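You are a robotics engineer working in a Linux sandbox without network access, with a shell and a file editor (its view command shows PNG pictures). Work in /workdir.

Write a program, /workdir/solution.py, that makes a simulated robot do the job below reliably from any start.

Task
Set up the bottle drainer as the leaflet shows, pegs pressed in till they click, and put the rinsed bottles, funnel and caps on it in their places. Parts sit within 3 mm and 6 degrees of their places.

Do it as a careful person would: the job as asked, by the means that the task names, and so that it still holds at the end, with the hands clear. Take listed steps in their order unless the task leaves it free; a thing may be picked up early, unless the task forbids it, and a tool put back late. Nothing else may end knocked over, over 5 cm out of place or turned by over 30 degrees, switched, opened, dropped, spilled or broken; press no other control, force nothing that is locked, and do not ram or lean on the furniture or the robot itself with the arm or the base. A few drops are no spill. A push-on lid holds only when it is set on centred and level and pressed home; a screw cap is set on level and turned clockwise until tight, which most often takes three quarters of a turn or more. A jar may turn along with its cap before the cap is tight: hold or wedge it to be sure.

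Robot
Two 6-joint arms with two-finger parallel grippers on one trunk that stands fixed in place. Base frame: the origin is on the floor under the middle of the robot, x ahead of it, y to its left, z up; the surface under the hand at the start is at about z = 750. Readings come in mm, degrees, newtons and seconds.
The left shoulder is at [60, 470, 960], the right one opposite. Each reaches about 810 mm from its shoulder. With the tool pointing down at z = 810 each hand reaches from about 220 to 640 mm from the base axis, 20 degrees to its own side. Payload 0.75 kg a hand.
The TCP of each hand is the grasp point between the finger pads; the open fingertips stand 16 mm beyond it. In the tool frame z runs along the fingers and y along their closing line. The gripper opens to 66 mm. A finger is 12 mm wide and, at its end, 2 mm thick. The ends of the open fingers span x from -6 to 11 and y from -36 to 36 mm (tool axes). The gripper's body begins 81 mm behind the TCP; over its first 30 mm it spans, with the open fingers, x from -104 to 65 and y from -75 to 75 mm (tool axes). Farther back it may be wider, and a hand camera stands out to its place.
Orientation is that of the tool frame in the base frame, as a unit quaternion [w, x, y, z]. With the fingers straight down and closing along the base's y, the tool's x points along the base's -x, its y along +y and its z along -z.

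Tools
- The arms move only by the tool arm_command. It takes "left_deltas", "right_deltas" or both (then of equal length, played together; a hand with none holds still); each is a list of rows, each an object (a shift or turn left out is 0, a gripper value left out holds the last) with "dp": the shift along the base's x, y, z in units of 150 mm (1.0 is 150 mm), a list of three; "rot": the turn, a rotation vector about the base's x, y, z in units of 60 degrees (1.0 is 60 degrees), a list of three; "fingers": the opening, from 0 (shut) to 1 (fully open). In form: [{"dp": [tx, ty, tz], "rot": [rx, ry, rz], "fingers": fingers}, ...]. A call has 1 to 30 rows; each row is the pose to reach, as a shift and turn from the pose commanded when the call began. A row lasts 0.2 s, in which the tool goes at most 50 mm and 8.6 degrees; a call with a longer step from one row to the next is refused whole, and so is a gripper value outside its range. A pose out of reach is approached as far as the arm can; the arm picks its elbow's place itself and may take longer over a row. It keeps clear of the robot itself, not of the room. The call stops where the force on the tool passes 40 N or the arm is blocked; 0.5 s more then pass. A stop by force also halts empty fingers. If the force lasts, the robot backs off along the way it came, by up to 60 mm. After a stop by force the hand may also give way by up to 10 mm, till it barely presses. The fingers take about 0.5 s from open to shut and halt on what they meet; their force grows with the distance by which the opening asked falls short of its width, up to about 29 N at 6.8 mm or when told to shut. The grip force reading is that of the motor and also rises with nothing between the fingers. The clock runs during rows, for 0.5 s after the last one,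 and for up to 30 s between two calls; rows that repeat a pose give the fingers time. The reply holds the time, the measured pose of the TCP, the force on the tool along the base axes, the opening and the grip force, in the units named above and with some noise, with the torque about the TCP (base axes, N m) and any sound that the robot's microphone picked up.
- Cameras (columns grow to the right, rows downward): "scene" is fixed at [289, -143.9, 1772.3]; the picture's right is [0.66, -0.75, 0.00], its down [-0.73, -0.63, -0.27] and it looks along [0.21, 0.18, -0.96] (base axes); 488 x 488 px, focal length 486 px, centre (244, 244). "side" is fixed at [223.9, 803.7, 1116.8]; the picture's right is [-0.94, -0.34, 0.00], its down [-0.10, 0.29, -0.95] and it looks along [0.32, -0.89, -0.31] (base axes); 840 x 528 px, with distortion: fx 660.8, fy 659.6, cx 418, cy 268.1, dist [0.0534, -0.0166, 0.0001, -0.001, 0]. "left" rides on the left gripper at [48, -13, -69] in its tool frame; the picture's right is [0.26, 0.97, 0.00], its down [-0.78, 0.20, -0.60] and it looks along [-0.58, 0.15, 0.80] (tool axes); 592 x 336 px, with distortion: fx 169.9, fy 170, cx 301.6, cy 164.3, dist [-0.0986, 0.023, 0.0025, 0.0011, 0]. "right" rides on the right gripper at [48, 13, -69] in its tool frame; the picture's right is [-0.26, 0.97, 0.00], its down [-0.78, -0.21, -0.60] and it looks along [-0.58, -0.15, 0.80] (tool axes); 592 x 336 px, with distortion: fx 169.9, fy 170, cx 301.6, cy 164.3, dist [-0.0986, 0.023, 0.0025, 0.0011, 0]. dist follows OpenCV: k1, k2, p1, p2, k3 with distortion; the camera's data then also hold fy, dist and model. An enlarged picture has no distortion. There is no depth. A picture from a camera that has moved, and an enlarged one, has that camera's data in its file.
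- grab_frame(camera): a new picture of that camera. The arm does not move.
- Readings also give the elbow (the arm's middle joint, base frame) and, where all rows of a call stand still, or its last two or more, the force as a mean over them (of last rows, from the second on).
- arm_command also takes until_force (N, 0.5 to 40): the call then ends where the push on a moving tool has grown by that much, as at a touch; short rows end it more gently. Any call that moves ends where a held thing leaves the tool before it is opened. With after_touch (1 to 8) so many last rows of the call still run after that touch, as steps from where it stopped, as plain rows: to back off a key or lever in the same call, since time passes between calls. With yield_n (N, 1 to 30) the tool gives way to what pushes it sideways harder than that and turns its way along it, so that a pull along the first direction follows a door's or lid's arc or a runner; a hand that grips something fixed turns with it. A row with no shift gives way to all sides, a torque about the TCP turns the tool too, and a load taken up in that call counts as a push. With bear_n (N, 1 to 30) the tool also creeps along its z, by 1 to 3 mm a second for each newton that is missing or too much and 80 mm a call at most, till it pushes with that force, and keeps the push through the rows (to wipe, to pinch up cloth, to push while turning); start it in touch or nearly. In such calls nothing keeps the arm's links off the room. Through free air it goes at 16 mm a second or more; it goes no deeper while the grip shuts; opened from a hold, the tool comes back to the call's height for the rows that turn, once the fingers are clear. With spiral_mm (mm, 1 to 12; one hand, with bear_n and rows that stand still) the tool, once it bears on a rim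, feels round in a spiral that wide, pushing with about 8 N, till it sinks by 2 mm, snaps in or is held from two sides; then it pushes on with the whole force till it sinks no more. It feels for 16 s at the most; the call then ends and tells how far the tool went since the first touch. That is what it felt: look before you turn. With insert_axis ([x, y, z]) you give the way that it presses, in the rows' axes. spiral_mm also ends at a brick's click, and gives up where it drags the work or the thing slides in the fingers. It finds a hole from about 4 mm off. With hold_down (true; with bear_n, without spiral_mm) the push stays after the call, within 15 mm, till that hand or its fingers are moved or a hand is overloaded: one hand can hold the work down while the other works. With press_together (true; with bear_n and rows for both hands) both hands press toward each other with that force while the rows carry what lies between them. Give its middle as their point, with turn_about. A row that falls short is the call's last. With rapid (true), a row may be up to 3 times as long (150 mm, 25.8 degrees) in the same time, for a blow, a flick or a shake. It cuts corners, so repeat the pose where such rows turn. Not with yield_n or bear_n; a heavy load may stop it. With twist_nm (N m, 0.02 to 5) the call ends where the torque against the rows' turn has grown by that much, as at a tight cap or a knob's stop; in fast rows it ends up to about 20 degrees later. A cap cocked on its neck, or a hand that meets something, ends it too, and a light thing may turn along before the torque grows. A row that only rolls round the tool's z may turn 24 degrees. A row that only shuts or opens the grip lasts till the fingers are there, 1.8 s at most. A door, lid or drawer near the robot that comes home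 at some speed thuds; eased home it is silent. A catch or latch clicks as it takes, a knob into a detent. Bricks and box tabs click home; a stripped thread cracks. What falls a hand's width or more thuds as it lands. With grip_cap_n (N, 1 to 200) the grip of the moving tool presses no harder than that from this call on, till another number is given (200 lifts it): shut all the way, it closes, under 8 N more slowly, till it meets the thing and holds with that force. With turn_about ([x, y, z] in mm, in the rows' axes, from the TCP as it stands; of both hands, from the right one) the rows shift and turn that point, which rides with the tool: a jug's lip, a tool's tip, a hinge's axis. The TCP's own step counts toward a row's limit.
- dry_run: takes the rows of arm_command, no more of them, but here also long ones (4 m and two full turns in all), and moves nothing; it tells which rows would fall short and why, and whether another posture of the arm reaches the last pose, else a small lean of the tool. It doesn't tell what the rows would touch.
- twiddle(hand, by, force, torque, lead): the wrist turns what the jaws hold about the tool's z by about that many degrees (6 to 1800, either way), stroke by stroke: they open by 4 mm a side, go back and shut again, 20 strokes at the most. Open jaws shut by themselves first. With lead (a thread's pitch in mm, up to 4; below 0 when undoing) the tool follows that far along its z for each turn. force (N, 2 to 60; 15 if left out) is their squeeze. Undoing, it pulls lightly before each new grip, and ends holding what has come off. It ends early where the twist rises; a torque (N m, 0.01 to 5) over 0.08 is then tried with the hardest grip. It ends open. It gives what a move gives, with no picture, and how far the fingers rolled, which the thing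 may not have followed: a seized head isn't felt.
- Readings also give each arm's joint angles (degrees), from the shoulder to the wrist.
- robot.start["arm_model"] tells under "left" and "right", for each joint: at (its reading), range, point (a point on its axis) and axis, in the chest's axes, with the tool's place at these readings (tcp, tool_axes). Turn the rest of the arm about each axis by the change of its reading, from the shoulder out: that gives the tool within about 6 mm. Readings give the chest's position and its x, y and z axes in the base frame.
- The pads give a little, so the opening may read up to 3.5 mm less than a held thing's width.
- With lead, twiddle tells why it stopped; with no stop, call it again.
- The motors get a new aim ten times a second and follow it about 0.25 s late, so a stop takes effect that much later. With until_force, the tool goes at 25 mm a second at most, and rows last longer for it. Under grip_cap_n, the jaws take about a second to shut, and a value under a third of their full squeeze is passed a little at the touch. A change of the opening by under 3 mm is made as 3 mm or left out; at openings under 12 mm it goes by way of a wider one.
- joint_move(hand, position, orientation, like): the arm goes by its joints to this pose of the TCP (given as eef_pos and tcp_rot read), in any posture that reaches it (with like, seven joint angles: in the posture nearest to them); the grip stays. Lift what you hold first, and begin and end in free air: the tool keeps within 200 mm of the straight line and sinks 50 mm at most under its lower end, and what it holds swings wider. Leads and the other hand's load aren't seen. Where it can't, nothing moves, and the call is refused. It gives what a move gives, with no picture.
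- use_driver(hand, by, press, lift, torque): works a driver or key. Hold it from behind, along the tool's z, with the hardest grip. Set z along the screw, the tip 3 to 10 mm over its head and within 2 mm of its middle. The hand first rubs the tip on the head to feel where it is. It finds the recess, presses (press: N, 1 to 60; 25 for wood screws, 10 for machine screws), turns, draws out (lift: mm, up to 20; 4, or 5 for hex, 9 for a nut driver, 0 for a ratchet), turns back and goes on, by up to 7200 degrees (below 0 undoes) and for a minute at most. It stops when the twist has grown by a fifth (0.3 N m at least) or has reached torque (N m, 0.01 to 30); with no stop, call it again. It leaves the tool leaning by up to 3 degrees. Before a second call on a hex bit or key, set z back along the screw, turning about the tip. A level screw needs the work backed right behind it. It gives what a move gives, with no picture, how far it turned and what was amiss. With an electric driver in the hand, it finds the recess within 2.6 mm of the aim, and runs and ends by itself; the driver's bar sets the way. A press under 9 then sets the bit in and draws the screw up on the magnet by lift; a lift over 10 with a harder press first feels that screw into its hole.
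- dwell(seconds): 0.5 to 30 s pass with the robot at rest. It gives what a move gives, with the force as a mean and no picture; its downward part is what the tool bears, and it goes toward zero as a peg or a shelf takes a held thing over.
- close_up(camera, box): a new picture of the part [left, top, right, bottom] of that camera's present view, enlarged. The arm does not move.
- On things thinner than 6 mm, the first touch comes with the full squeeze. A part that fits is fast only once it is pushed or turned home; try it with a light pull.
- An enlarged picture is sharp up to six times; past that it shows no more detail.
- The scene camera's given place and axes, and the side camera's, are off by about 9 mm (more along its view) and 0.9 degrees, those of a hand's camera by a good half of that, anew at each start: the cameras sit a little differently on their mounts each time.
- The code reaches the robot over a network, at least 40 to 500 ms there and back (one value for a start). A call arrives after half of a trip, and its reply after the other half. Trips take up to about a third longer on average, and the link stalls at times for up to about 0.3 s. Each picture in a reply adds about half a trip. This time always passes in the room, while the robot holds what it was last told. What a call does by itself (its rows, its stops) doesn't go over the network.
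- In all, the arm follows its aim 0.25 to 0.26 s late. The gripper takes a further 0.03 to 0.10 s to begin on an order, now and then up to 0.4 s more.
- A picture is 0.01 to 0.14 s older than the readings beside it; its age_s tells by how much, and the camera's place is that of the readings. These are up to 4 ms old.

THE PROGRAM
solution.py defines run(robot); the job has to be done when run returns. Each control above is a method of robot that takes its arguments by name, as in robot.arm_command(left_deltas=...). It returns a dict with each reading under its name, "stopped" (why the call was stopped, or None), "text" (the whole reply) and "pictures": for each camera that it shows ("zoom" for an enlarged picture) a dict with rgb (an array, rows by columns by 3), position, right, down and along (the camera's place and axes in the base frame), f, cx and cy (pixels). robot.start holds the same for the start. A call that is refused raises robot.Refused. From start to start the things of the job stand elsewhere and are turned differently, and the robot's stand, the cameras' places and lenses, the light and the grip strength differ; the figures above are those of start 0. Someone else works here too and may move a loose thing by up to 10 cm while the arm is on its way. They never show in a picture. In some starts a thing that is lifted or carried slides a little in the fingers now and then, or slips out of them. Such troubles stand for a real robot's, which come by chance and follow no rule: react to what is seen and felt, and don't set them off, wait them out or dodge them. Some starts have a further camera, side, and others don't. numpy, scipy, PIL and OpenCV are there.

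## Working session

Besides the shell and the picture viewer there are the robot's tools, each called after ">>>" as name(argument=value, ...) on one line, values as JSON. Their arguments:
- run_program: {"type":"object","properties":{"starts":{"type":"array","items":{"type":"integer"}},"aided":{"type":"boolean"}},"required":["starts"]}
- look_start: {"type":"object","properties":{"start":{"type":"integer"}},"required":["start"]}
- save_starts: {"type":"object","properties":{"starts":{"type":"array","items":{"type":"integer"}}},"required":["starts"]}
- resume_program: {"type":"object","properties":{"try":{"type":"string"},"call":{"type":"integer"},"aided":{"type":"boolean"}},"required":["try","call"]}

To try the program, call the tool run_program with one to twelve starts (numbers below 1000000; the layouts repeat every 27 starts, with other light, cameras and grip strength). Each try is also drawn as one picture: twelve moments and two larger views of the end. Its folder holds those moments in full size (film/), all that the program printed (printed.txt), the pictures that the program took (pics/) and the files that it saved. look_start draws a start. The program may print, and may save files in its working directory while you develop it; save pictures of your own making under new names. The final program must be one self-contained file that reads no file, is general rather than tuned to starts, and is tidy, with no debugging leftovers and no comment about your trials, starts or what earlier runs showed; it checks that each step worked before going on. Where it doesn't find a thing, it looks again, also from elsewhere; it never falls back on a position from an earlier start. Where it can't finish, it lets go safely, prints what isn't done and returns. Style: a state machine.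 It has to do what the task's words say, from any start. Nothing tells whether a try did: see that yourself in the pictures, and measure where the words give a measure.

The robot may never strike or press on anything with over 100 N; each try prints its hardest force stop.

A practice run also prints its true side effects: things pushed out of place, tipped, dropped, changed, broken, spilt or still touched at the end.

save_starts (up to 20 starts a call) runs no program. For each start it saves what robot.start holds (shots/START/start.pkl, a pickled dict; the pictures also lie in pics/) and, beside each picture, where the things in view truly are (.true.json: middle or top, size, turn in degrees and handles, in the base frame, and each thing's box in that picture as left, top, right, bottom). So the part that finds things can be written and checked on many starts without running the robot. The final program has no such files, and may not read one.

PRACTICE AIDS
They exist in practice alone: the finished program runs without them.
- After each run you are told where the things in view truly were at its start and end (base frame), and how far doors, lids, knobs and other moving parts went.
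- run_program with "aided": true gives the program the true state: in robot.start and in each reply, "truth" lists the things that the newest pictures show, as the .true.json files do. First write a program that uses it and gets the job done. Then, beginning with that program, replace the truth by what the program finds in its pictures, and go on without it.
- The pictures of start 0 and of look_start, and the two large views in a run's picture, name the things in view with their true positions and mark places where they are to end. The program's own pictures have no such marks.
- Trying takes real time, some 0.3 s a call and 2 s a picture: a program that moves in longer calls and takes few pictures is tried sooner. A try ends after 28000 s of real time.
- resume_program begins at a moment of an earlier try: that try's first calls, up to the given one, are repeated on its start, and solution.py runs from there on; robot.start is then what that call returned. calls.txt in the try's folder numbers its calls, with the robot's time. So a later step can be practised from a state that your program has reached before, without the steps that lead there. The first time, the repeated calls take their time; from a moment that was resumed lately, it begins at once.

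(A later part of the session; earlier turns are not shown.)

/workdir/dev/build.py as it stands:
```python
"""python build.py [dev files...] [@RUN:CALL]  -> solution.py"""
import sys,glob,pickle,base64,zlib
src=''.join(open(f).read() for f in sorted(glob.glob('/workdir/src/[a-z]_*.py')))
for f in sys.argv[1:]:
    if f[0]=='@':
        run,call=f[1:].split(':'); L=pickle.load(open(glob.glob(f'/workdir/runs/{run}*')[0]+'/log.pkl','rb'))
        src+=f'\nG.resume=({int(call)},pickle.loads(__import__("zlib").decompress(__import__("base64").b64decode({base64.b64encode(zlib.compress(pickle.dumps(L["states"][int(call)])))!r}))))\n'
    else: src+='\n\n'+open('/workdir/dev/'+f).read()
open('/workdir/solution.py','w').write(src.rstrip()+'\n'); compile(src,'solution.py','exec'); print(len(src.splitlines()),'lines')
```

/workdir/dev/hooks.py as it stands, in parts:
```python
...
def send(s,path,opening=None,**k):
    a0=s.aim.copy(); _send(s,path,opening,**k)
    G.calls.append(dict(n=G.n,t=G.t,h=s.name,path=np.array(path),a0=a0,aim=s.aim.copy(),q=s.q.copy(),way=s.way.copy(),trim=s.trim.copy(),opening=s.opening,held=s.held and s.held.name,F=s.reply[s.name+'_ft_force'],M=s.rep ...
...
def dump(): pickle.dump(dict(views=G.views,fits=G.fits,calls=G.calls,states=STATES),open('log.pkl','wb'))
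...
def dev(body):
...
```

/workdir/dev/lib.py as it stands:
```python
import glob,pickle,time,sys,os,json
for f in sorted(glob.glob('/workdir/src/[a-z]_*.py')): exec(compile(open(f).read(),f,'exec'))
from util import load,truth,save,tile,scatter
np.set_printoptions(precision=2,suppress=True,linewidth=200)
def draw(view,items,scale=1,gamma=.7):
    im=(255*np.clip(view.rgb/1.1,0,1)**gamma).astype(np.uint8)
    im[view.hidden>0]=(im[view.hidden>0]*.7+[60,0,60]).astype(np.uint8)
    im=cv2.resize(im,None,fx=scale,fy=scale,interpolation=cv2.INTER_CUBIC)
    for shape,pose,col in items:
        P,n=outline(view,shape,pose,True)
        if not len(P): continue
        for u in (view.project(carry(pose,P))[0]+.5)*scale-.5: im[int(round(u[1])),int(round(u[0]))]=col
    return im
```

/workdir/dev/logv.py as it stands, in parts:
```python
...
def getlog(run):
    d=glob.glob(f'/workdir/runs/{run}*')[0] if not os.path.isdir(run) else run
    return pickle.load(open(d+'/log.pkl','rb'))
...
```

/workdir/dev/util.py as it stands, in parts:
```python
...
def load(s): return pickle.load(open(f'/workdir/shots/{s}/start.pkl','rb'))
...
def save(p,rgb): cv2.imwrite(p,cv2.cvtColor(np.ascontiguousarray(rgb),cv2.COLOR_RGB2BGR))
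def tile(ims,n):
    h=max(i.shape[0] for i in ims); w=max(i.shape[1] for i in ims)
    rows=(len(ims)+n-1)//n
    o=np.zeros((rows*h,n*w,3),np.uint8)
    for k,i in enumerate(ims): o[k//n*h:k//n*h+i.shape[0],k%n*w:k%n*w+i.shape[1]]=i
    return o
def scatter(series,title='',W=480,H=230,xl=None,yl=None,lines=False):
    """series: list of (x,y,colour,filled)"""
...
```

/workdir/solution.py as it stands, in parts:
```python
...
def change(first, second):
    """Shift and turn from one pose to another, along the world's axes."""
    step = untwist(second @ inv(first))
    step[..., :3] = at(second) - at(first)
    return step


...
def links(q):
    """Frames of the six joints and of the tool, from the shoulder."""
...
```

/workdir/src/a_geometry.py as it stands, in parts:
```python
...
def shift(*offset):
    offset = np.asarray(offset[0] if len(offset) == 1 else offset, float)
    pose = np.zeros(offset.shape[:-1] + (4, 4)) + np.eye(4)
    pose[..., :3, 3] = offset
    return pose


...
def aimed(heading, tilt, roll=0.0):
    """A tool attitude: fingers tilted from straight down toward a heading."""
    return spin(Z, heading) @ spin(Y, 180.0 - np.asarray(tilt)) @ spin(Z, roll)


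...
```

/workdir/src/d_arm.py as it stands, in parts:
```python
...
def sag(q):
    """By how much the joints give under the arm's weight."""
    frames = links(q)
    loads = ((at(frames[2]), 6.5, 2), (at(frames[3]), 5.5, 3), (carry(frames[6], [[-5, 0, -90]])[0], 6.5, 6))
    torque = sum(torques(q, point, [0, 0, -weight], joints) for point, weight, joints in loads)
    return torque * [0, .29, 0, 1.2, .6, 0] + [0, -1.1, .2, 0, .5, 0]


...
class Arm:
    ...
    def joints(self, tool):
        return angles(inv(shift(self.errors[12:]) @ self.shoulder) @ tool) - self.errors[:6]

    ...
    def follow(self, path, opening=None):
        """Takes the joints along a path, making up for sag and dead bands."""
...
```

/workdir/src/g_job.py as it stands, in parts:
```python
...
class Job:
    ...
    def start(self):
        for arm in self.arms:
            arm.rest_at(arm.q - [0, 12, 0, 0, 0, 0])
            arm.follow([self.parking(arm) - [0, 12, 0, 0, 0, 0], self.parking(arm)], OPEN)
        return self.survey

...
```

View /workdir/v/log.png

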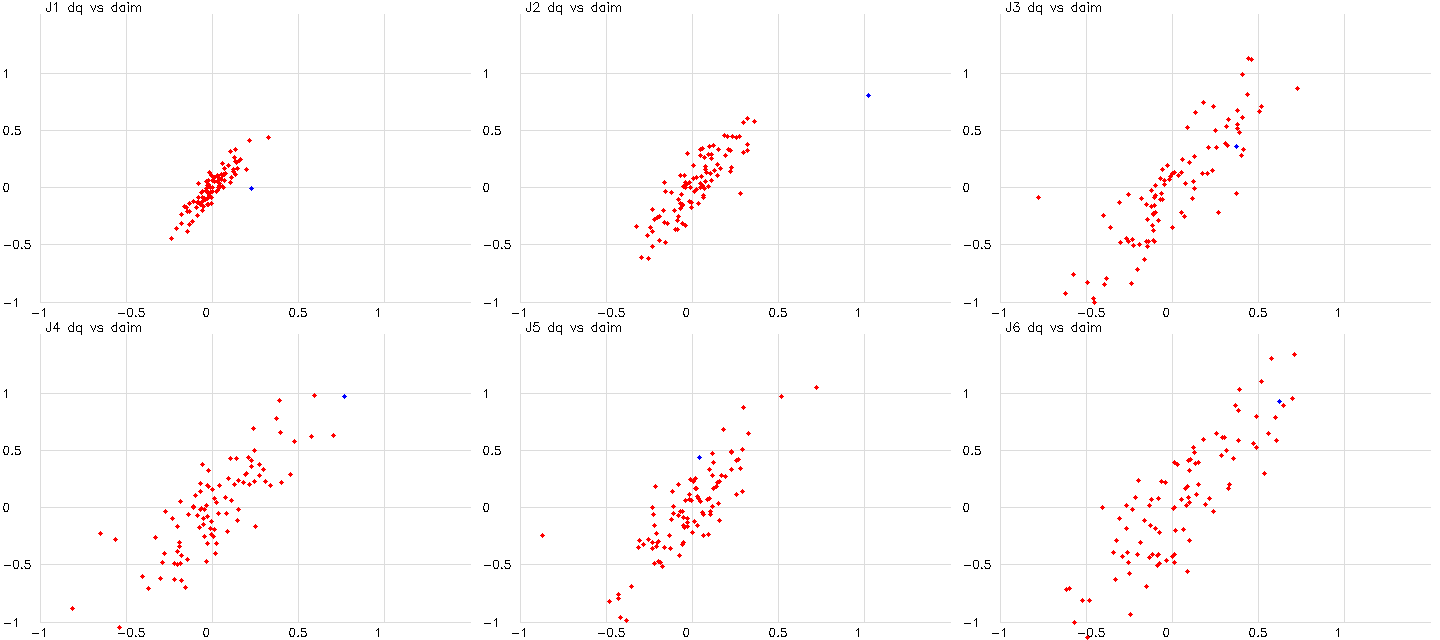

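```bash
cd /workdir/runs; for r in 006_start13 007_start13 008_start13 009_start13 010_start13 011_start13; do echo "== $r $(ls $r | tr '\n' ' ') $(wc -l < $r/calls.txt)"; sed -n '/^def run/,$p' $r/solution.py | head -32 | cut -c1-170; done 2>&1 | head -150
```

```text
== 006_start13 calls.txt film film.png log.pkl pics printed.txt solution.py  67
def run(robot):
    b=Bot(robot)
    T={t['name']:t for t in robot.start['truth']}
    print(robot.start['truth'][0])
    r=b.goto('right',[250,-550,1100]); print(r['text']); print(r.keys(), r['pictures'].keys()); b.show('right')
    b.goto('left',[250,600,1100]); b.show('left')
    sc=robot.start['pictures']['scene']
    def z(X,w,tag):
        u=proj0(sc,X); b.snap('scene',tag,[u[0]-w,u[1]-w,u[0]+w,u[1]+w]); print(tag,b.log[-1]['dt'])
    c=np.array(T['bottle drainer']['centre'])
    z(c,85,'drainer')
    for dx in(-45,45):
        for dy in(-60,60): z(c+[dx,dy,0],42,'dq')
    z(T['cap rail']['centre'],85,'parts')
    b.snap('scene','all'); print(b.log[-1]['dt'])
    b.goto('right',[c[0],c[1],950]); b.show('right','over')
    b.rel('right',hold=3); b.show('right','hold')
    b.snap('right','over'); print(b.log[-1]['dt'])
    for ax in range(3):
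        for d in (1,1,1,1,1,1,-1,-1,-1,-1,-1,-1,-1,-1,5,5,-5,-5):
            v=np.zeros(3); v[ax]=d
            b.rel('right',v); b.show('right',str(v))
    r=robot.dwell(seconds=2); print(r['text'])
    b.dump()
== 007_start13 calls.txt film film.png pics printed.txt solution.py  5
def run(robot):
    b=Bot(robot); rng=np.random.default_rng(1)
    T={t['name']:t for t in robot.start['truth']}
    c=np.array(T['bottle drainer']['centre'])
    b.goto('right',TT(DOWN,[250,-550,1100])); b.goto('left',TT(DOWN,[250,600,1100]))
    u=Cam(robot.start['pictures']['scene']).proj(c); b.snap('scene','drainer',[u[0]-100,u[1]-100,u[0]+100,u[1]+100])
    for h in ('right','left'):
        b.goto(h,TT(DOWN,[c[0],c[1],1000]))
        if h=='right':
            print(robot.dry_run(right_deltas=[{'dp':[3,0,0]}])['text'])
        q0=b.qc[h].copy()
        for j in range(6):
            q=q0.copy()
            for k,d in enumerate([2,1]+[-.15]*6+[-.5]*3+[-1]*3+[.15]*6+[.5]*3):
                q[j]+=d; b.gotoq(h,q,hold=1,tag=f'hys{j}')
                if k in(1,13): b.snap(h,f'hys{j}')
            b.gotoq(h,q0)
        for k in range(40):
            while True:
                p=np.array([c[0]+rng.uniform(-130,50),c[1]+rng.uniform(-200,200),rng.uniform(960,1060)])
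                R=rv([rng.uniform(-30,30),rng.uniform(-45,15),0])@Rz(rng.uniform(-50,50))@DOWN
                q=ik(h,TT(R,p),b.qc[h])
                if q is None or not(10<q[2]<150 and -60<q[1]<68 and 30<q[4]<120 and abs(q[5])<170): continue
                cp=p+R@[48,0,-69]; al=R@[-.58,0,.8]; d=(c-cp)/np.linalg.norm(c-cp)
                if np.dot(d,R@[0,0,1])>.85 and (R.T@d)[0]<.0 and (R.T@d)[0]>-.45: break
            b.gotoq(h,q,hold=4,tag='rand'); b.snap(h,'rand')
        b.goto(h,TT(DOWN,[250,-550 if h=='right' else 600,1100]))
    b.dump()
== 008_start13 calls.txt film film.png log.pkl pics printed.txt solution.py  487
def run(robot):
    b=Bot(robot); rng=np.random.default_rng(1)
    c=np.array({13:(427,-9,762),22:(557,-48,762),3:(447,-89,762)}[{473:13,482:22,468:3}[int(robot.start['pictures']['scene']['f'])]],float)
    b.goto('right',TT(DOWN,[250,-550,1100])); b.goto('left',TT(DOWN,[250,600,1100]))
    u=Cam(robot.start['pictures']['scene']).proj(c); b.snap('scene','drainer',[u[0]-100,u[1]-100,u[0]+100,u[1]+100])
    for h in ('right','left'):
        d=c-SH[h]; az=np.degrees(np.arctan2(d[1],d[0]))
        p=c-70*d/np.linalg.norm(d); p[2]=950
        b.goto(h,TT(Rz(az)@Ry(-35)@DOWN,p)); print(b.qc[h],b.q(h))
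        q0=b.qc[h].copy()
        for j in range(6):
            q=q0.copy()
            for k,d in enumerate([1,1]+[-.15]*6+[-.5]*3+[-1]*2+[.15]*6+[.5]*3):
                q[j]+=d; b.gotoq(h,q,hold=1,tag=f'hys{j}')
                if k in(1,12): b.snap(h,f'hys{j}')
            b.gotoq(h,q0)
        for k in range(45):
            while True:
                p=np.array([c[0]+rng.uniform(-220,50),c[1]+rng.uniform(-230,230),rng.uniform(950,1060)])
                R=rv([rng.uniform(-45,45),rng.uniform(-60,15),0])@Rz(rng.uniform(-70,70))@DOWN
                q=ik(h,TT(R,p),b.qc[h])
                if q is None or not(20<q[2]<150 and -60<q[1]<68 and 20<q[4]<120 and abs(q[5])<170 and abs(q[3])<100): continue
                cp=p+R@[48,0,-69]; d=R.T@(c+[25,0,0]-cp); d/=np.linalg.norm(d)
                if abs(d[1])<.45 and -.45<d[0]<.05 and d[2]>0: break
            b.gotoq(h,q,hold=4,tag='rand'); b.snap(h,'rand')
        b.goto(h,TT(DOWN,[250,-550 if h=='right' else 600,1100]))
    b.dump()
== 009_start13 calls.txt film film.png pics printed.txt solution.py  2
def run(robot):
    np.set_printoptions(precision=1,suppress=True)
    b=Bot(robot)
    b.goto('right',TT(DOWN,[250,-550,1100]))
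    side=Cam(robot.start['pictures']['side'])
    def z(cam,X,w,tag,c=None):
        u=(c or side).proj(np.array(X,float)); b.snap(cam,tag,[u[0]-w,u[1]-w*.62,u[0]+w,u[1]+w*.62])
    P=np.array([300,170,900.]); d=P-side.T[:3,3]; az=np.degrees(np.arctan2(d[1],d[0]))+90
    for f in(1,0):
        for a in(0,-90):
            b.goto('left',TT(Rz(az+a)@DOWN,P),hold=4,fingers=f); z('side',P+[0,0,95],230,'grip'); b.snap('left','self')
    b.goto('left',TT(DOWN,[250,600,1100]),fingers=1)
    z('side',[430,-250,820],120,'pegs'); z('side',[462,219,785],110,'funnel'); z('side',[460,330,770],170,'bot'); z('side',[303,260,770],170,'bot2'); z('side',[400,-9,770
    def show(t):
        l=b.last; print(t,l['time'],'cmd',b.cmd['right'][:3,3],'pos',l['right_eef_pos'],'F',l.get('right_mean force',l['right_ft_force']),'dq',b.q('right')-b.qc['right'],
    R=Rz(50)@Ry(-35)@DOWN
    b.goto('right',TT(R,[440,30,950]),fingers=0)
    b.goto('right',TT(R,[440,30,800]),hold=3); show('hover')
    for zz in range(790,690,-10):
        b.goto('right',TT(R,[440,30,zz]),hold=3); show('press')
        if b.last['stopped']: break
    print(b.last['text'])
    b.rows('right',[b.cmd['right']]*3); show('hold')
    r=robot.arm_command(right_deltas=[{'dp':[0,0,.2]},{'dp':[0,0,.4]},{'dp':[0,0,.6]},{'dp':[0,0,.6]},{'dp':[0,0,.6]}]); b.last=r; show('up 90')
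    r=robot.arm_command(right_deltas=[{'dp':[0,0,-.03*i]} for i in range(1,30)],until_force=8); b.last=r; show('until'); print(r['text'])
    r=robot.arm_command(right_deltas=[{'dp':[0,0,0]}]*4); b.last=r; show('hold')
    r=robot.arm_command(right_deltas=[{'dp':[0,0,0]}]*20,bear_n=15,insert_axis=[0,0,-1]); b.last=r; show('bear'); print(r['text'])
    r=robot.arm_command(right_deltas=[{'dp':[0,0,0]}]*4); b.last=r; show('hold')
    r=robot.arm_command(right_deltas=[{'dp':[0,0,.2]},{'dp':[0,0,.4]},{'dp':[0,0,.6]},{'dp':[0,0,.6]},{'dp':[0,0,.6]}]); b.last=r; show('up 90')
    b.dump()
== 010_start13 calls.txt film film.png log.pkl pics printed.txt solution.py  34
def run(robot):
    np.set_printoptions(precision=1,suppress=True)
    b=Bot(robot)
    b.goto('right',TT(DOWN,[250,-550,1100]))
    side=Cam(robot.start['pictures']['side'])
    def z(cam,X,w,tag,c=None):
        u=(c or side).proj(np.array(X,float)); b.snap(cam,tag,[u[0]-w,u[1]-w*.62,u[0]+w,u[1]+w*.62])
    P=np.array([300,170,900.]); d=P-side.T[:3,3]; az=np.degrees(np.arctan2(d[1],d[0]))+90
    for f in(1,0):
        for a in(0,-90):
            b.goto('left',TT(Rz(az+a)@DOWN,P),hold=4,fingers=f); z('side',P+[0,0,95],230,'grip'); b.snap('left','self')
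    b.goto('left',TT(DOWN,[250,600,1100]),fingers=1)
    z('side',[430,-250,820],120,'pegs'); z('side',[462,219,785],110,'funnel'); z('side',[460,330,770],170,'bot'); z('side',[303,260,770],170,'bot2'); z('side',[400,-9,770
    def show(t):
        l=b.last; print(t,l['time'],'cmd',b.cmd['right'][:3,3],'pos',l['right_eef_pos'],'F',l.get('right_mean force',l['right_ft_force']),'dq',b.q('right')-b.qc['right'],
    R=Rz(50)@Ry(-35)@DOWN
    b.goto('right',TT(R,[440,30,950]),fingers=0)
    b.goto('right',TT(R,[440,30,800]),hold=3); show('hover')
    for zz in range(790,690,-10):
        b.goto('right',TT(R,[440,30,zz]),hold=3); show('press')
        if b.last['stopped']: break
    print(b.last['text'])
    b.rows('right',[b.cmd['right']]*3); show('hold')
    r=robot.arm_command(right_deltas=[{'dp':[0,0,.2]},{'dp':[0,0,.4]},{'dp':[0,0,.6]},{'dp':[0,0,.6]},{'dp':[0,0,.6]}]); b.last=r; show('up 90')
    r=robot.arm_command(right_deltas=[{'dp':[0,0,-.03*i]} for i in range(1,30)],until_force=8); b.last=r; show('until'); print(r['text'])
    r=robot.arm_command(right_deltas=[{'dp':[0,0,0]}]*4); b.last=r; show('hold')
    r=robot.arm_command(right_deltas=[{'dp':[0,0,0]}]*20,bear_n=15,insert_axis=[0,0,-1]); b.last=r; show('bear'); print(r['text'])
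    r=robot.arm_command(right_deltas=[{'dp':[0,0,0]}]*4); b.last=r; show('hold')
    r=robot.arm_command(right_deltas=[{'dp':[0,0,.2]},{'dp':[0,0,.4]},{'dp':[0,0,.6]},{'dp':[0,0,.6]},{'dp':[0,0,.6]}]); b.last=r; show('up 90')
    b.dump()
== 011_start13 calls.txt film film.png pics printed.txt solution.py  5
def run(robot):
    np.set_printoptions(precision=2,suppress=True,linewidth=150)
    b=Bot(robot); rng=np.random.default_rng(0); h='right'
    b.goto('left',TT(DOWN,[250,600,1100]))
    for R,P in((Rz(50)@Ry(-45)@DOWN,[470,20,900]),(Rz(0)@Ry(-55)@DOWN,[470,-90,940])):
```

```bash
cd /workdir/dev; python - <<'E'
from logv import *
rows=pickle.load(open('/tmp/rows.pkl','rb'))
ims=[]
fs=np.linspace(.1,8,8000)
for j in range(6):
    S=[]
    for run,c in zip(('016_start13','016_start7','016_start19'),((255,0,0),(0,160,0),(0,0,255))):
        R=[r for r in rows if r[0]==run and r[1]=='right' and r[8]>=1 and abs(r[9][j])>.05]
        q=np.array([r[4][j] for r in R]); a=np.abs(np.exp(2j*np.pi*np.outer(fs,q)).mean(1)); S.append((fs[::1],a,c,1))
        print(j,run,len(q),'best period %.3f amp %.2f'%(1/fs[800:][a[800:].argmax()],a[800:].max()),end=' | ')
    print()
E
sed -n '/^def run/,$p' ../runs/013_start13/solution.py | cut -c1-200 | head -40; cat ../runs/013_start13/printed.txt | head -30 | cut -c1-200;  cat ../runs/012_start13/printed.txt | head -30 | cut -c1-200
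```

```text
0 016_start13 86 best period 0.129 amp 0.29 | 0 016_start7 80 best period 0.487 amp 0.28 | 0 016_start19 111 best period 0.466 amp 0.24 | 
1 016_start13 85 best period 0.480 amp 0.27 | 1 016_start7 92 best period 0.159 amp 0.28 | 1 016_start19 131 best period 0.239 amp 0.22 | 
2 016_start13 91 best period 0.143 amp 0.26 | 2 016_start7 90 best period 0.505 amp 0.28 | 2 016_start19 134 best period 0.279 amp 0.23 | 
3 016_start13 91 best period 0.204 amp 0.33 | 3 016_start7 88 best period 0.960 amp 0.27 | 3 016_start19 138 best period 0.235 amp 0.30 | 
4 016_start13 92 best period 0.674 amp 0.32 | 4 016_start7 91 best period 0.146 amp 0.28 | 4 016_start19 133 best period 0.715 amp 0.25 | 
5 016_start13 91 best period 0.671 amp 0.30 | 5 016_start7 88 best period 0.757 amp 0.30 | 5 016_start19 138 best period 0.129 amp 0.26 | 
def run(robot):
    state = Job(robot).survey
    while state:
        state = state()


# ---- development hooks
import pickle,time,traceback,os
np.set_printoptions(precision=2,suppress=True,linewidth=200)
class G: fits=[]; views=[]; calls=[]; job=None; t=0; n=0; truth={}
class Spy:
    def __init__(s,r): s.r=r; s.start=r.start; s.Refused=r.Refused
    def __getattr__(s,name):
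        def call(**kw):
            G.n+=1; r=getattr(s.r,name)(**kw); G.t=r.get('time',G.t)
            if r.get('truth'): G.truth=r['truth']
            if name in('arm_command','joint_move'):
                extra=[l for l in r['text'].split('\n') if not l.startswith(('left','right','time','chest'))]
                if extra: say('  reply:',' | '.join(extra))
            else: G.pic=r['pictures']
            return r
        return call
def say(*a): print('[%d %.0f]'%(G.n,G.t),*a,flush=True)
_look=Eyes.look
def look(s,camera,*a,**k):
    v=_look(s,camera,*a,**k); v.id=len(G.views)
    G.views.append(dict(n=G.n,camera=camera,jpg=cv2.imencode('.png',v.raw)[1],lens=v.lens,q={h:x.q.copy() for h,x in s.arms.items()},opening={h:x.opening for h,x in s.arms.items()},truth=G.truth,pose=
    return v
Eyes.look=look
_fit=Fit.__init__
def fit(s,views,shape,colour,guess,spread,about=None,reach=6.,**k):
    _fit(s,views,shape,colour,guess,spread,about,reach,**k)
    name=[k for k,v in globals().items() if v is shape][0]
    G.fits.append(dict(n=G.n,views=[(v.id,v.pose.copy(),cv2.imencode('.png',v.hidden)[1],G.job.eyes.white[v.camera].copy()) for v in views],shape=name,colour=colour,guess=guess,spread=spread,about=abo
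    say('    fit#%d'%(len(G.fits)-1),name,colour,[v.camera for v in views],'sup %.2f/%d'%(s.support,s.seen),s.step)
Fit.__init__=fit
_send=Arm.send
def send(s,path,opening=None,**k):
    a0=s.aim.copy(); ok=_send(s,path,opening,**k)
    G.calls.append(dict(n=G.n,t=G.t,h=s.name,path=np.array(path),a0=a0,aim=s.aim.copy(),q=s.q.copy(),way=s.way.copy(),trim=s.trim.copy(),opening=s.opening,held=s.held and s.held.name,F=s.reply[s.name+
[3 5]     fit#0 DRAINER white ['scene'] sup 1.00/568 [-0.8   1.1   2.09  0.44  0.32  0.7 ]
[3 5]     fit#1 DRAINER white ['scene'] sup 1.00/568 [-0.72 -1.7   2.1   0.44  0.3  -3.29]
[3 5]     fit#2 DRAINER white ['scene'] sup 1.00/568 [-0.87  1.04  2.09  0.44  0.33  4.7 ]
[4 5]     fit#3 DRAINER white ['scene'] sup 1.00/568 [-0.13  0.01 -0.65  0.17  0.02 -0.01]
[6 5]     fit#4 BOTTLE_TRAY black ['scene'] sup 0.95/160 [-0.17  1.7  -1.08 -0.38  0.3  -0.34]
[6 5]     fit#5 BOTTLE_TRAY black ['scene'] sup 0.95/160 [-0.17  1.7  -1.07 -0.38  0.31  2.65]
[6 5]     fit#6 BOTTLE_TRAY black ['scene'] sup 0.95/160 [-0.18  1.7  -1.08 -0.39  0.29 -3.34]
[6 5]     fit#7 BOTTLE_TRAY black ['scene'] sup 0.95/160 [-0.17  1.69 -1.07 -0.37  0.32  5.66]
[6 5]     fit#8 PARTS_TRAY blue ['scene'] sup 0.93/160 [-1.46 -1.93 -2.3   0.42  0.28 -0.52]
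[6 5]     fit#9 PARTS_TRAY blue ['scene'] sup 0.93/160 [-1.47 -1.93 -2.31  0.42  0.26  2.47]
[6 5]     fit#10 PARTS_TRAY blue ['scene'] sup 0.93/160 [-1.45 -1.93 -2.29  0.41  0.29 -3.52]
[6 5]     fit#11 PARTS_TRAY blue ['scene'] sup 0.93/160 [-1.46 -1.93 -2.3   0.43  0.25  5.47]
[6 5]     fit#12 HOLDER black ['scene'] sup 0.86/160 [-7.17  0.18 -0.25  0.05  0.27  0.11]
[6 5]     fit#13 CAP white ['scene'] sup 0.98/85 [ 0.17  0.09 -0.18 -0.03 -0.    6.32]
[6 5]     fit#14 CAP white ['scene'] sup 0.96/85 [ 0.44  0.4  -0.27 -0.02  0.01 -8.86]
[6 5]     fit#15 CAP white ['scene'] sup 0.86/85 [ 0.79  0.94 -0.28 -0.03 -0.    8.4 ]
[6 5]     fit#16 CAP white ['scene'] sup 0.86/85 [ 0.84  0.57 -0.25 -0.    0.01 -8.  ]
[6 5]     fit#17 CAP white ['scene'] sup 0.89/85 [ 0.28 -0.25 -0.22 -0.03  0.01 -7.61]
[6 5]     fit#18 CAP white ['scene'] sup 0.39/85 [-0.58 -0.88 -0.02 -0.05  0.    0.43]
[6 5]     fit#19 CAP white ['scene'] sup 0.35/85 [-0.43  1.69 -0.02 -0.04 -0.02  0.04]
[6 5]     fit#20 CAP white ['scene'] sup 0.47/85 [ 1.14  0.83 -0.02 -0.05 -0.01  0.11]
[6 5]     fit#21 RAIL teal ['scene'] sup 0.59/160 [ 0.26  0.04 -2.04  0.17  0.03 -0.44]
[6 5]     fit#22 RAIL teal ['scene'] sup 0.59/160 [ 0.26  0.04 -2.04  0.17  0.03 -0.44]
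[6 5]     fit#23 RAIL teal ['scene'] sup 0.14/160 [-1.18  0.05 -0.39  0.03  0.01 -2.52]
[6 5]     fit#24 RAIL teal ['scene'] sup 0.14/160 [-1.18  0.05 -0.39  0.03  0.01 -2.52]
[6 5]     fit#25 FUNNEL red ['scene'] sup 1.00/129 [ 2.85 -1.61  0.62 -0.09  0.07 -4.14]
[6 5]     fit#26 BIG_BOTTLE green ['scene'] sup 0.78/192 [ 0.44 -1.79  1.    0.08  0.05 -3.27]
[6 5]     fit#27 BIG_BOTTLE green ['scene'] sup 0.34/193 [-0.58  3.37  0.3   0.01 -0.01 -7.3 ]
[6 5]     fit#28 BIG_BOTTLE green ['scene'] sup 0.54/193 [ 1.52  0.16  1.19  0.04  0.01 -3.44]
[6 5]     fit#29 BIG_BOTTLE green ['scene'] sup 0.31/190 [-0.91  1.05  0.59  0.01 -0.02 -1.6 ]
prof 0 mean [-2.69  0.29  5.51  0.09  0.43  0.34  0.05 -0.69 -0.01  1.34  0.9  -1.18] 
   sd [1.31 0.9  0.75 0.18 0.13 0.14 0.11 0.27 0.46 0.43 0.26 0.48] 
   drift [0.   0.16 0.3 ] desc [ 0.36 -0.51 -0.14] [0.55 0.57 0.27]
prof 1 mean [-1.89  0.21  5.13  0.04  0.5   0.41 -0.05 -0.55 -0.22  1.7   1.07 -1.62] 
   sd [0.45 0.29 0.23 0.09 0.09 0.09 0.06 0.05 0.12 0.28 0.16 0.31] 
   drift [0.   0.12 0.33] desc [ 0.34 -0.19  0.03] [0.46 0.58 0.54]
prof 2 mean [-0.27 -1.35  5.02 -0.06  0.5   0.29 -0.26 -0.55 -0.23  1.75  1.16 -1.78] 
   sd [0.58 0.63 1.14 0.08 0.05 0.05 0.07 0.11 0.14 0.18 0.19 0.16] 
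   drift [0.09 0.08 0.35] desc [-0.19 -0.02 -0.16] [0.34 0.33 0.58]
prof 3 mean [ -1.75  -3.41 -11.06  -1.2    1.34   0.29  -0.25   0.71   0.11   1.53   0.96  -1.63] 
   sd [0.78 0.57 1.29 0.19 0.13 0.16 0.07 0.1  0.21 0.43 0.16 0.49] 
   drift [0.07 0.11 0.15] desc [ 1.14  1.27 11.06] [0.62 0.6  1.17]
prof 4 mean [-2.59  0.09  4.95  0.11  0.46  0.46 -0.02 -0.66  0.05  1.79  0.82 -1.71] 
   sd [0.96 1.26 1.5  0.14 0.1  0.14 0.16 0.33 0.35 0.71 0.28 0.81] 
   drift [0.   0.18 0.36] desc [ 0.54 -0.35 -0.15] [0.48 0.44 0.94]
prof 5 mean [-1.5  -1.66  2.86 -0.25  0.52  0.37 -0.16 -0.52  0.08  1.5   0.97 -1.61] 
   sd [0.41 0.6  0.65 0.15 0.13 0.15 0.04 0.06 0.12 0.48 0.12 0.49] 
   drift [0.06 0.06 0.16] desc [0.61 0.51 2.26] [0.28 0.49 0.91]
prof 0 mean [-1.96  0.43  7.01  0.06 -0.    0.34  0.16 -0.9   0.03  0.68  0.16 -1.1 ] 
   sd [0.6  0.65 0.43 0.12 0.07 0.11 0.08 0.11 0.25 0.18 0.18 0.25] 
   drift [0.   0.12 0.32] desc [ 0.17 -0.64 -0.49] [0.37 0.61 0.51]
prof 1 mean [-1.63  0.33  6.71  0.09 -0.01  0.35  0.12 -0.87  0.05  0.61  0.08 -1.03] 
   sd [0.33 0.48 0.43 0.07 0.06 0.07 0.04 0.1  0.18 0.16 0.11 0.22] 
   drift [0.06 0.15 0.29] desc [ 0.24 -0.55 -0.14] [0.22 0.45 0.42]
prof 2 mean [-0.99 -0.44  7.71 -0.03 -0.01  0.18  0.05 -0.91 -0.1   0.8   0.31 -1.33] 
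   sd [0.51 0.89 0.33 0.05 0.03 0.1  0.08 0.13 0.19 0.11 0.12 0.15] 
   drift [0.09 0.09 0.3 ] desc [ 0.2  -0.09 -0.38] [0.35 0.61 0.66]
prof 3 mean [-1.37 -1.91 -6.99 -1.24  0.89  0.24 -0.05  0.44  0.22  0.73  0.07 -1.22] 
   sd [0.92 0.48 0.94 0.14 0.08 0.15 0.08 0.16 0.24 0.14 0.15 0.21] 
   drift [0.09 0.06 0.14] desc [ 0.66  0.73 10.43] [0.47 0.61 0.9 ]
```

```bash
cd /workdir/dev; cat > exp6.py <<'E'
def body(j):
    j.start(); a=j.right; out=[]
    for tool in (shift(430,-90,1010)@aimed(0,60),shift(560,-60,1010)@aimed(0,70)):
        q=a.joints(tool); a.follow([q-[0,8,0,0,0,0],q-[1,3,1,1,1,1],q,q]); base=a.aim.copy(); rec=[]
        step=np.array([.04,.1,.07,.08,.08,.08])
        for s in [1]*18+[-1]*34+[1]*22:
            a.send([a.aim+s*step]); rec.append(np.r_[a.aim-base,a.q-q])
        out.append(np.array(rec))
        rec=[]
        for amp in (.6,.8,1,1.2,1.4,1.7,2,-.6,-.8,-1,-1.2,-1.4,-1.7,-2,1,1,1,1.3,1.3,1.3,-1.3,-1.3,-1.3):
            mid=a.q-sag(a.q)-[0,.3,.15,0,-.5,0]; q0=a.q.copy()
            a.send([mid+amp*np.array([.35,1.3,.6,.6,.6,.6]),mid,mid]); rec.append(np.r_[amp,a.q-q0])
        out.append(np.array(rec))
    pickle.dump(out,open('out.pkl','wb'))
run=dev(body)
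E
python build.py hooks.py exp6.py
```

```text
1669 lines
```

>>> run_program(starts=[13])

```text
start 13: the program ran to its end; ended at 186 s after 200 calls; force stops 0; side effects: none; picture: runs/017_start13/film.png
truly, at the start (base frame, mm): bottle drainer middle [427.0, -9.0, 762.0], turned -93.0 degrees; cap rail middle [366.0, -294.0, 768.0], turned -90.0 degrees; rinsed pink bottle middle [462.0, 368.0, 771.0], turned -93.0 degrees; rinsed cap middle [300.0, -198.0, 763.0], turned -90.0 degrees; rinsed green bottle middle [458.0, 293.0, 771.0], turned -93.0 degrees; rinsed cap middle [300.0, -246.0, 763.0], turned -90.0 degrees; rinsed orange bottle middle [303.0, 301.0, 769.0], turned -93.0 degrees; rinsed cap middle [300.0, -294.0, 763.0], turned -90.0 degrees; rinsed purple bottle middle [300.0, 226.0, 769.0], turned -93.0 degrees; rinsed cap middle [300.0, -342.0, 763.0], turned -90.0 degrees; rinsed yellow bottle middle [307.0, 376.0, 769.0], turned -93.0 degrees; rinsed cap middle [300.0, -390.0, 763.0], turned -90.0 degrees; small funnel middle [462.0, 219.0, 787.0], turned -93.0 degrees; long peg middle [428.0, -194.0, 830.0], turned -90.0 degrees; long peg middle [428.0, -234.0, 830.0], turned -90.0 degrees; long peg middle [428.0, -274.0, 830.0], turned -90.0 degrees
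truly, at the end (base frame, mm): bottle drainer middle [427.0, -9.0, 762.0], turned -93.0 degrees; cap rail middle [366.0, -294.0, 768.0], turned -90.0 degrees; rinsed pink bottle middle [462.0, 368.0, 771.0], turned -93.0 degrees; rinsed cap middle [300.0, -198.0, 763.0], turned -90.0 degrees; rinsed green bottle middle [458.0, 293.0, 771.0], turned -93.0 degrees; rinsed cap middle [300.0, -246.0, 763.0], turned -90.0 degrees; rinsed orange bottle middle [303.0, 301.0, 769.0], turned -93.0 degrees; rinsed cap middle [300.0, -294.0, 763.0], turned -90.0 degrees; rinsed purple bottle middle [300.0, 226.0, 769.0], turned -93.0 degrees; rinsed cap middle [300.0, -342.0, 763.0], turned -90.0 degrees; rinsed yellow bottle middle [307.0, 376.0, 769.0], turned -93.0 degrees; rinsed cap middle [300.0, -390.0, 763.0], turned -90.0 degrees; small funnel middle [462.0, 219.0, 787.0], turned -93.0 degrees; long peg middle [428.0, -194.0, 830.0], turned -90.0 degrees; long peg middle [428.0, -234.0, 830.0], turned -90.0 degrees; long peg middle [428.0, -274.0, 830.0], turned -90.0 degrees
SUMMARY done 0/18;
```

```bash
cd /workdir/dev; python - <<'E'
from logv import *
o=pickle.load(open('../runs/017_start13/out.pkl','rb'))
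save('/workdir/v/log.png',tile([scatter([(o[0][:,j],o[0][:,6+j],(255,0,0),1),(o[2][:,j],o[2][:,6+j],(0,0,255),1)],f'J{j+1} q vs aim',H=380,lines=True) for j in range(6)],3))
print(np.c_[o[1],o[3][:,1:]])
E
```

```text
[[ 0.6   0.04  0.02 -0.28 -0.29  0.05 -0.11  0.   -0.01  0.04  0.2   0.01 -0.11]
 [ 0.8  -0.03  0.14  0.02 -0.28  0.19 -0.01  0.   -0.03  0.21 -0.32 -0.01  0.1 ]
 [ 1.   -0.03  0.08  0.07 -0.48 -0.03  0.01  0.08  0.03  0.36 -0.58  0.23  0.45]
 [ 1.2   0.01  0.15  0.06 -0.13  0.19  0.22 -0.03 -0.04  0.38 -0.54 -0.06  0.14]
 [ 1.4   0.15  0.38  0.01 -0.02  0.42 -0.23  0.09 -0.02  0.58 -0.67  0.11  0.59]
 [ 1.7   0.16  0.45 -0.17  0.2   0.35 -0.1   0.    0.18  0.47 -0.21  0.02  0.14]
 [ 2.    0.25  0.83  0.12 -0.1   0.35  0.29  0.05  0.44  0.5  -0.2  -0.12  0.34]
 [-0.6  -0.01 -0.03 -0.05 -0.4  -0.13  0.19  0.   -0.03  0.01 -0.49 -0.07  0.33]
 [-0.8   0.09  0.03 -0.06 -0.19  0.06 -0.19 -0.07 -0.05  0.06 -0.61 -0.21  0.5 ]
 [-1.    0.01 -0.02 -0.22 -0.3  -0.14 -0.3  -0.13  0.03 -0.09 -0.36 -0.17 -0.38]
 [-1.2  -0.03 -0.   -0.24 -0.46 -0.03  0.2  -0.09 -0.02 -0.05 -0.62 -0.12  0.33]
 [-1.4   0.04  0.03 -0.54 -0.46  0.04  0.   -0.25 -0.01 -0.   -0.51 -0.29  0.27]
 [-1.7   0.05 -0.   -0.28 -0.22  0.09  0.04 -0.37 -0.03 -0.56 -0.31 -0.28 -0.4 ]
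 [-2.    0.06 -0.24 -0.11 -0.45  0.02  0.16 -0.25 -0.2  -0.41 -0.05 -0.32 -0.66]
 [ 1.    0.18  0.02  0.32 -0.41  0.17  0.41  0.13  0.06 -0.04 -0.32  0.23  0.25]
 [ 1.    0.1   0.07  0.16 -0.6   0.11  0.4   0.05  0.01  0.02 -0.33 -0.01  0.  ]
 [ 1.    0.06  0.01  0.09 -0.31  0.08  0.01  0.08 -0.01  0.01  0.01  0.07  0.04]
 [ 1.3   0.08  0.39 -0.14  0.12  0.33 -0.31  0.15  0.06  0.27 -0.61  0.19  0.39]
 [ 1.3   0.04  0.42 -0.06 -0.23  0.18 -0.05  0.2  -0.03  0.4  -0.2   0.31  0.31]
 [ 1.3  -0.02  0.37 -0.08 -0.13  0.22 -0.02  0.24 -0.    0.21 -0.5   0.38  0.49]
 [-1.3  -0.18 -0.03 -0.42 -0.56 -0.04 -0.14 -0.02 -0.01 -0.06 -0.53 -0.09  0.05]
 [-1.3  -0.17 -0.03 -0.23 -0.29 -0.29 -0.43 -0.14 -0.05 -0.09 -0.37 -0.18 -0.27]
 [-1.3  -0.23 -0.05 -0.2  -0.53 -0.12 -0.48 -0.16  0.04 -0.23 -0.4  -0.12 -0.32]]
```

View /workdir/v/log.png

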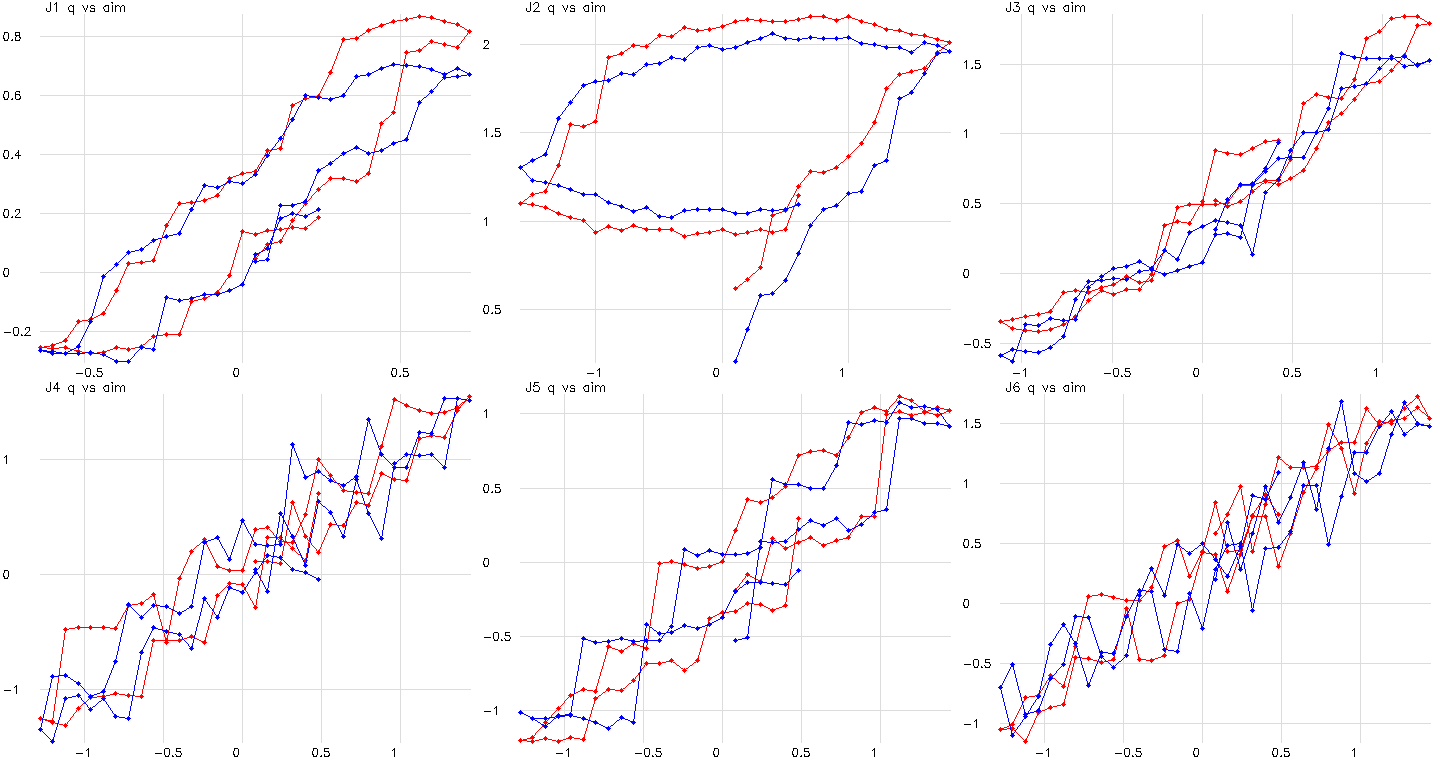

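```bash
cd /workdir/dev; python - <<'E'
from logv import *
L=getlog('017_start13'); C=[c for c in L['calls'] if c['h']=='right']
Q=np.array([c['q'] for c in C]); A=np.array([c['aim'] for c in C]); T=links(Q)[-1]
for k0 in (2,100):
    q=Q[k0:k0+74]; a=A[k0:k0+74]; t=T[k0:k0+74]
    print('q',q[0]); d=np.diff(q,axis=0)-np.diff(a,axis=0); d[:,1]=np.diff(q[:,1])
    print('joint step noise',d.std(0)); print(np.corrcoef(d.T))
    s=change(t[:-1],t[1:]); print(s[:30].round(2))
    break
E
sed -n '/^def run/,$p' ../runs/012_start13/solution.py | cut -c1-220 | head -40
```

```text
q [ 62.64  19.05  94.82 -68.11  55.7   99.08]
joint step noise [0.05 0.08 0.1  0.22 0.14 0.23]
[[ 1.    0.25  0.06 -0.07  0.42  0.13]
 [ 0.25  1.   -0.16  0.23  0.42 -0.2 ]
 [ 0.06 -0.16  1.   -0.33 -0.22  0.4 ]
 [-0.07  0.23 -0.33  1.    0.45 -0.73]
 [ 0.42  0.42 -0.22  0.45  1.   -0.34]
 [ 0.13 -0.2   0.4  -0.73 -0.34  1.  ]]
[[-0.19  0.15 -0.07  0.09 -0.02 -0.12]
 [-0.11  0.14 -0.82  0.12  0.04 -0.06]
 [-1.2  -0.87 -4.18 -0.71  0.55 -0.11]
 [-0.09  0.52 -0.01  0.16 -0.19  0.04]
 [-0.02  0.37 -0.7   0.16 -0.07 -0.14]
 [-0.66 -0.08 -1.6  -0.11  0.25 -0.04]
 [-0.09 -0.04 -0.28 -0.02  0.03  0.05]
 [-0.51 -0.85 -1.71 -0.1   0.24 -0.13]
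 [-0.47 -0.49 -1.59 -0.13  0.09 -0.04]
 [-1.61  0.25 -1.62 -0.02  0.26 -0.1 ]
 [-0.32 -0.07 -1.5  -0.22  0.05  0.06]
 [-1.3  -1.39 -1.9  -0.39 -0.01 -0.51]
 [-0.63 -0.27 -1.71 -0.07  0.34 -0.1 ]
 [-0.4  -0.02 -0.68 -0.03  0.07  0.02]
 [-0.1  -0.5  -0.69 -0.1   0.04 -0.03]
 [-0.69 -1.1  -2.61 -0.12  0.31 -0.19]
 [-0.57  0.32 -0.91 -0.08  0.14  0.07]
 [-0.09  0.13 -0.19  0.08 -0.05 -0.01]
 [ 0.01 -0.01 -0.09 -0.14 -0.03  0.06]
 [-0.02 -0.11  0.09 -0.14 -0.02  0.02]
 [ 0.11  0.28  0.3   0.07 -0.01 -0.04]
 [ 0.08  0.46  0.09 -0.04  0.04  0.15]
 [ 0.52  0.93  1.38 -0.11 -0.06  0.17]
 [ 0.97  0.78  1.6   0.27 -0.39 -0.  ]
 [ 0.7   0.69  0.6   0.06 -0.29  0.2 ]
 [ 0.11  0.14  0.02 -0.23  0.04  0.26]
 [ 0.11  0.11  0.11 -0.14  0.    0.07]
 [ 1.28  0.71  2.1   0.13 -0.06  0.01]
 [ 0.59  0.07  0.69 -0.01  0.05  0.03]
 [ 0.7   0.91  1.1   0.27 -0.36  0.16]]
def run(robot):
    np.set_printoptions(precision=2,suppress=True,linewidth=150)
    b=Bot(robot); rng=np.random.default_rng(0); h='right'
    b.goto('left',TT(DOWN,[250,600,1100]))
    for R,P in((Rz(50)@Ry(-45)@DOWN,[470,20,900]),(Rz(0)@Ry(-55)@DOWN,[470,-90,940])):
        b.goto(h,TT(R,np.array(P)+[0,0,60]))
        def Q(T): return ik(h,T,b.qc[h])
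        def cyc(prof,T):
            q=Q(T); up=Q(TT(None,[0,0,30])@T)-q; sg=np.where(abs(up)>.3,np.sign(up),1); B=sg*[1.2,3.5,1.5,1.5,1.5,1.5]
            if prof==0: W=[B,B,B/2,0*B,0*B,0*B]
            if prof==1: W=[B,B]+[B*k/6 for k in(5,4,3,2,1,0,0,0)]
            if prof==2: W=[up*1.4,up*1.4,up*.7,0*B,0*B,0*B]
            if prof==3: W=[B*(-.75)**k for k in range(8)]+[0*B]*2
            if prof==4: W=[B*1.5,B*1.5,0*B,0*B,0*B]
            if prof==5:
                B[1]=0; D=np.zeros(6); D[1]=sg[1]*3.5; W=[D*max(0,1-k/7)+B*.6*(-.8)**k for k in range(10)]+[0*B]*2
            b.rows(h,[fk(h,q+w) for w in W])
        for prof in range(6):
            E=[];E2=[];E3=[]
            for k in range(8):
                T=TT(R,np.array(P)+rng.uniform(-2,2,3)); cyc(prof,T)
                e=lambda T: np.r_[b.T(h)[:3,3]-T[:3,3],rlog(b.T(h)[:3,:3]@T[:3,:3].T),b.q(h)-b.qc[h]]
                E.append(e(T)); b.rows(h,[T]); E2.append(e(T)-E[-1])
                T=TT(None,[0,0,-10])@T; b.rows(h,[T]*3); E3.append(e(T)-E[-1])
            print('prof',prof,'mean',np.mean(E,0),'\n   sd',np.std(E,0),'\n   drift',np.sqrt(np.mean(np.square(E2),0))[:3],'desc',np.mean(E3,0)[:3],np.std(E3,0)[:3])
    T=TT(Rz(50)@Ry(-45)@DOWN,[470,20,960]); x=Rot.from_matrix(T[:3,:3]).as_quat(); q=ik(h,T,b.qc[h])
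    r=robot.joint_move(hand=h,position=list(T[:3,3]),orientation=[x[3],x[0],x[1],x[2]],like=list(np.insert(q,2,0))); print(b.last['time'],q,r['text'])
    b.dump()
```

```bash
cd /workdir/runs; for r in 016_start13 016_start7 016_start19 017_start13 014_start13 014_start7; do echo $r; ls -l --time-style=full-iso $r | awk '{print $7,$9}' | cut -c1-8,19- | tr '\n' ' '; echo; ls -l --time-style=full-iso $r/pics | awk '{print $7}' | sort | sed -n '2p;$p' | cut -c1-8 | tr '\n' ' '; tail -1 $r/calls.txt | cut -c1-100; done; nproc
```

```text
016_start13
  00:00:00 calls.txt 18:16:12 film 00:00:00 film.png 18:15:11 log.pkl 18:15:02 pics 18:15:11 printed.txt 17:53:54 solution.py 18:15:11 trace.txt 
00:00:00 00:00:00 397 765.9 s arm_command
016_start7
  00:00:00 calls.txt 18:17:31 film 00:00:00 film.png 18:16:59 log.pkl 18:16:59 pics 18:16:59 printed.txt 17:53:55 solution.py 18:16:59 trace.txt 
00:00:00 00:00:00 424 822.9 s close_up
016_start19
  00:00:00 calls.txt 18:21:18 film 00:00:00 film.png 18:20:26 log.pkl 18:20:25 pics 18:20:26 printed.txt 17:53:55 solution.py 18:20:26 trace.txt 
00:00:00 00:00:00 550 1016.2 s close_up
017_start13
  00:00:00 calls.txt 19:08:02 film 00:00:00 film.png 19:07:46 log.pkl 19:07:46 out.pkl 19:03:41 pics 19:07:46 printed.txt 19:03:40 solution.py 19:07:46 trace.txt 
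00:00:00 00:00:00 200 185.8 s arm_command
014_start13
  00:00:00 calls.txt 17:15:59 film 00:00:00 film.png 17:15:45 log.pkl 17:15:45 pics 17:15:45 printed.txt 17:11:52 solution.py 
00:00:00 00:00:00 78 124.0 s close_up
014_start7
  00:00:00 calls.txt 17:16:05 film 00:00:00 film.png 17:15:51 log.pkl 17:15:51 pics 17:15:51 printed.txt 17:11:51 solution.py 
00:00:00 00:00:00 80 125.5 s grab_frame
2
```

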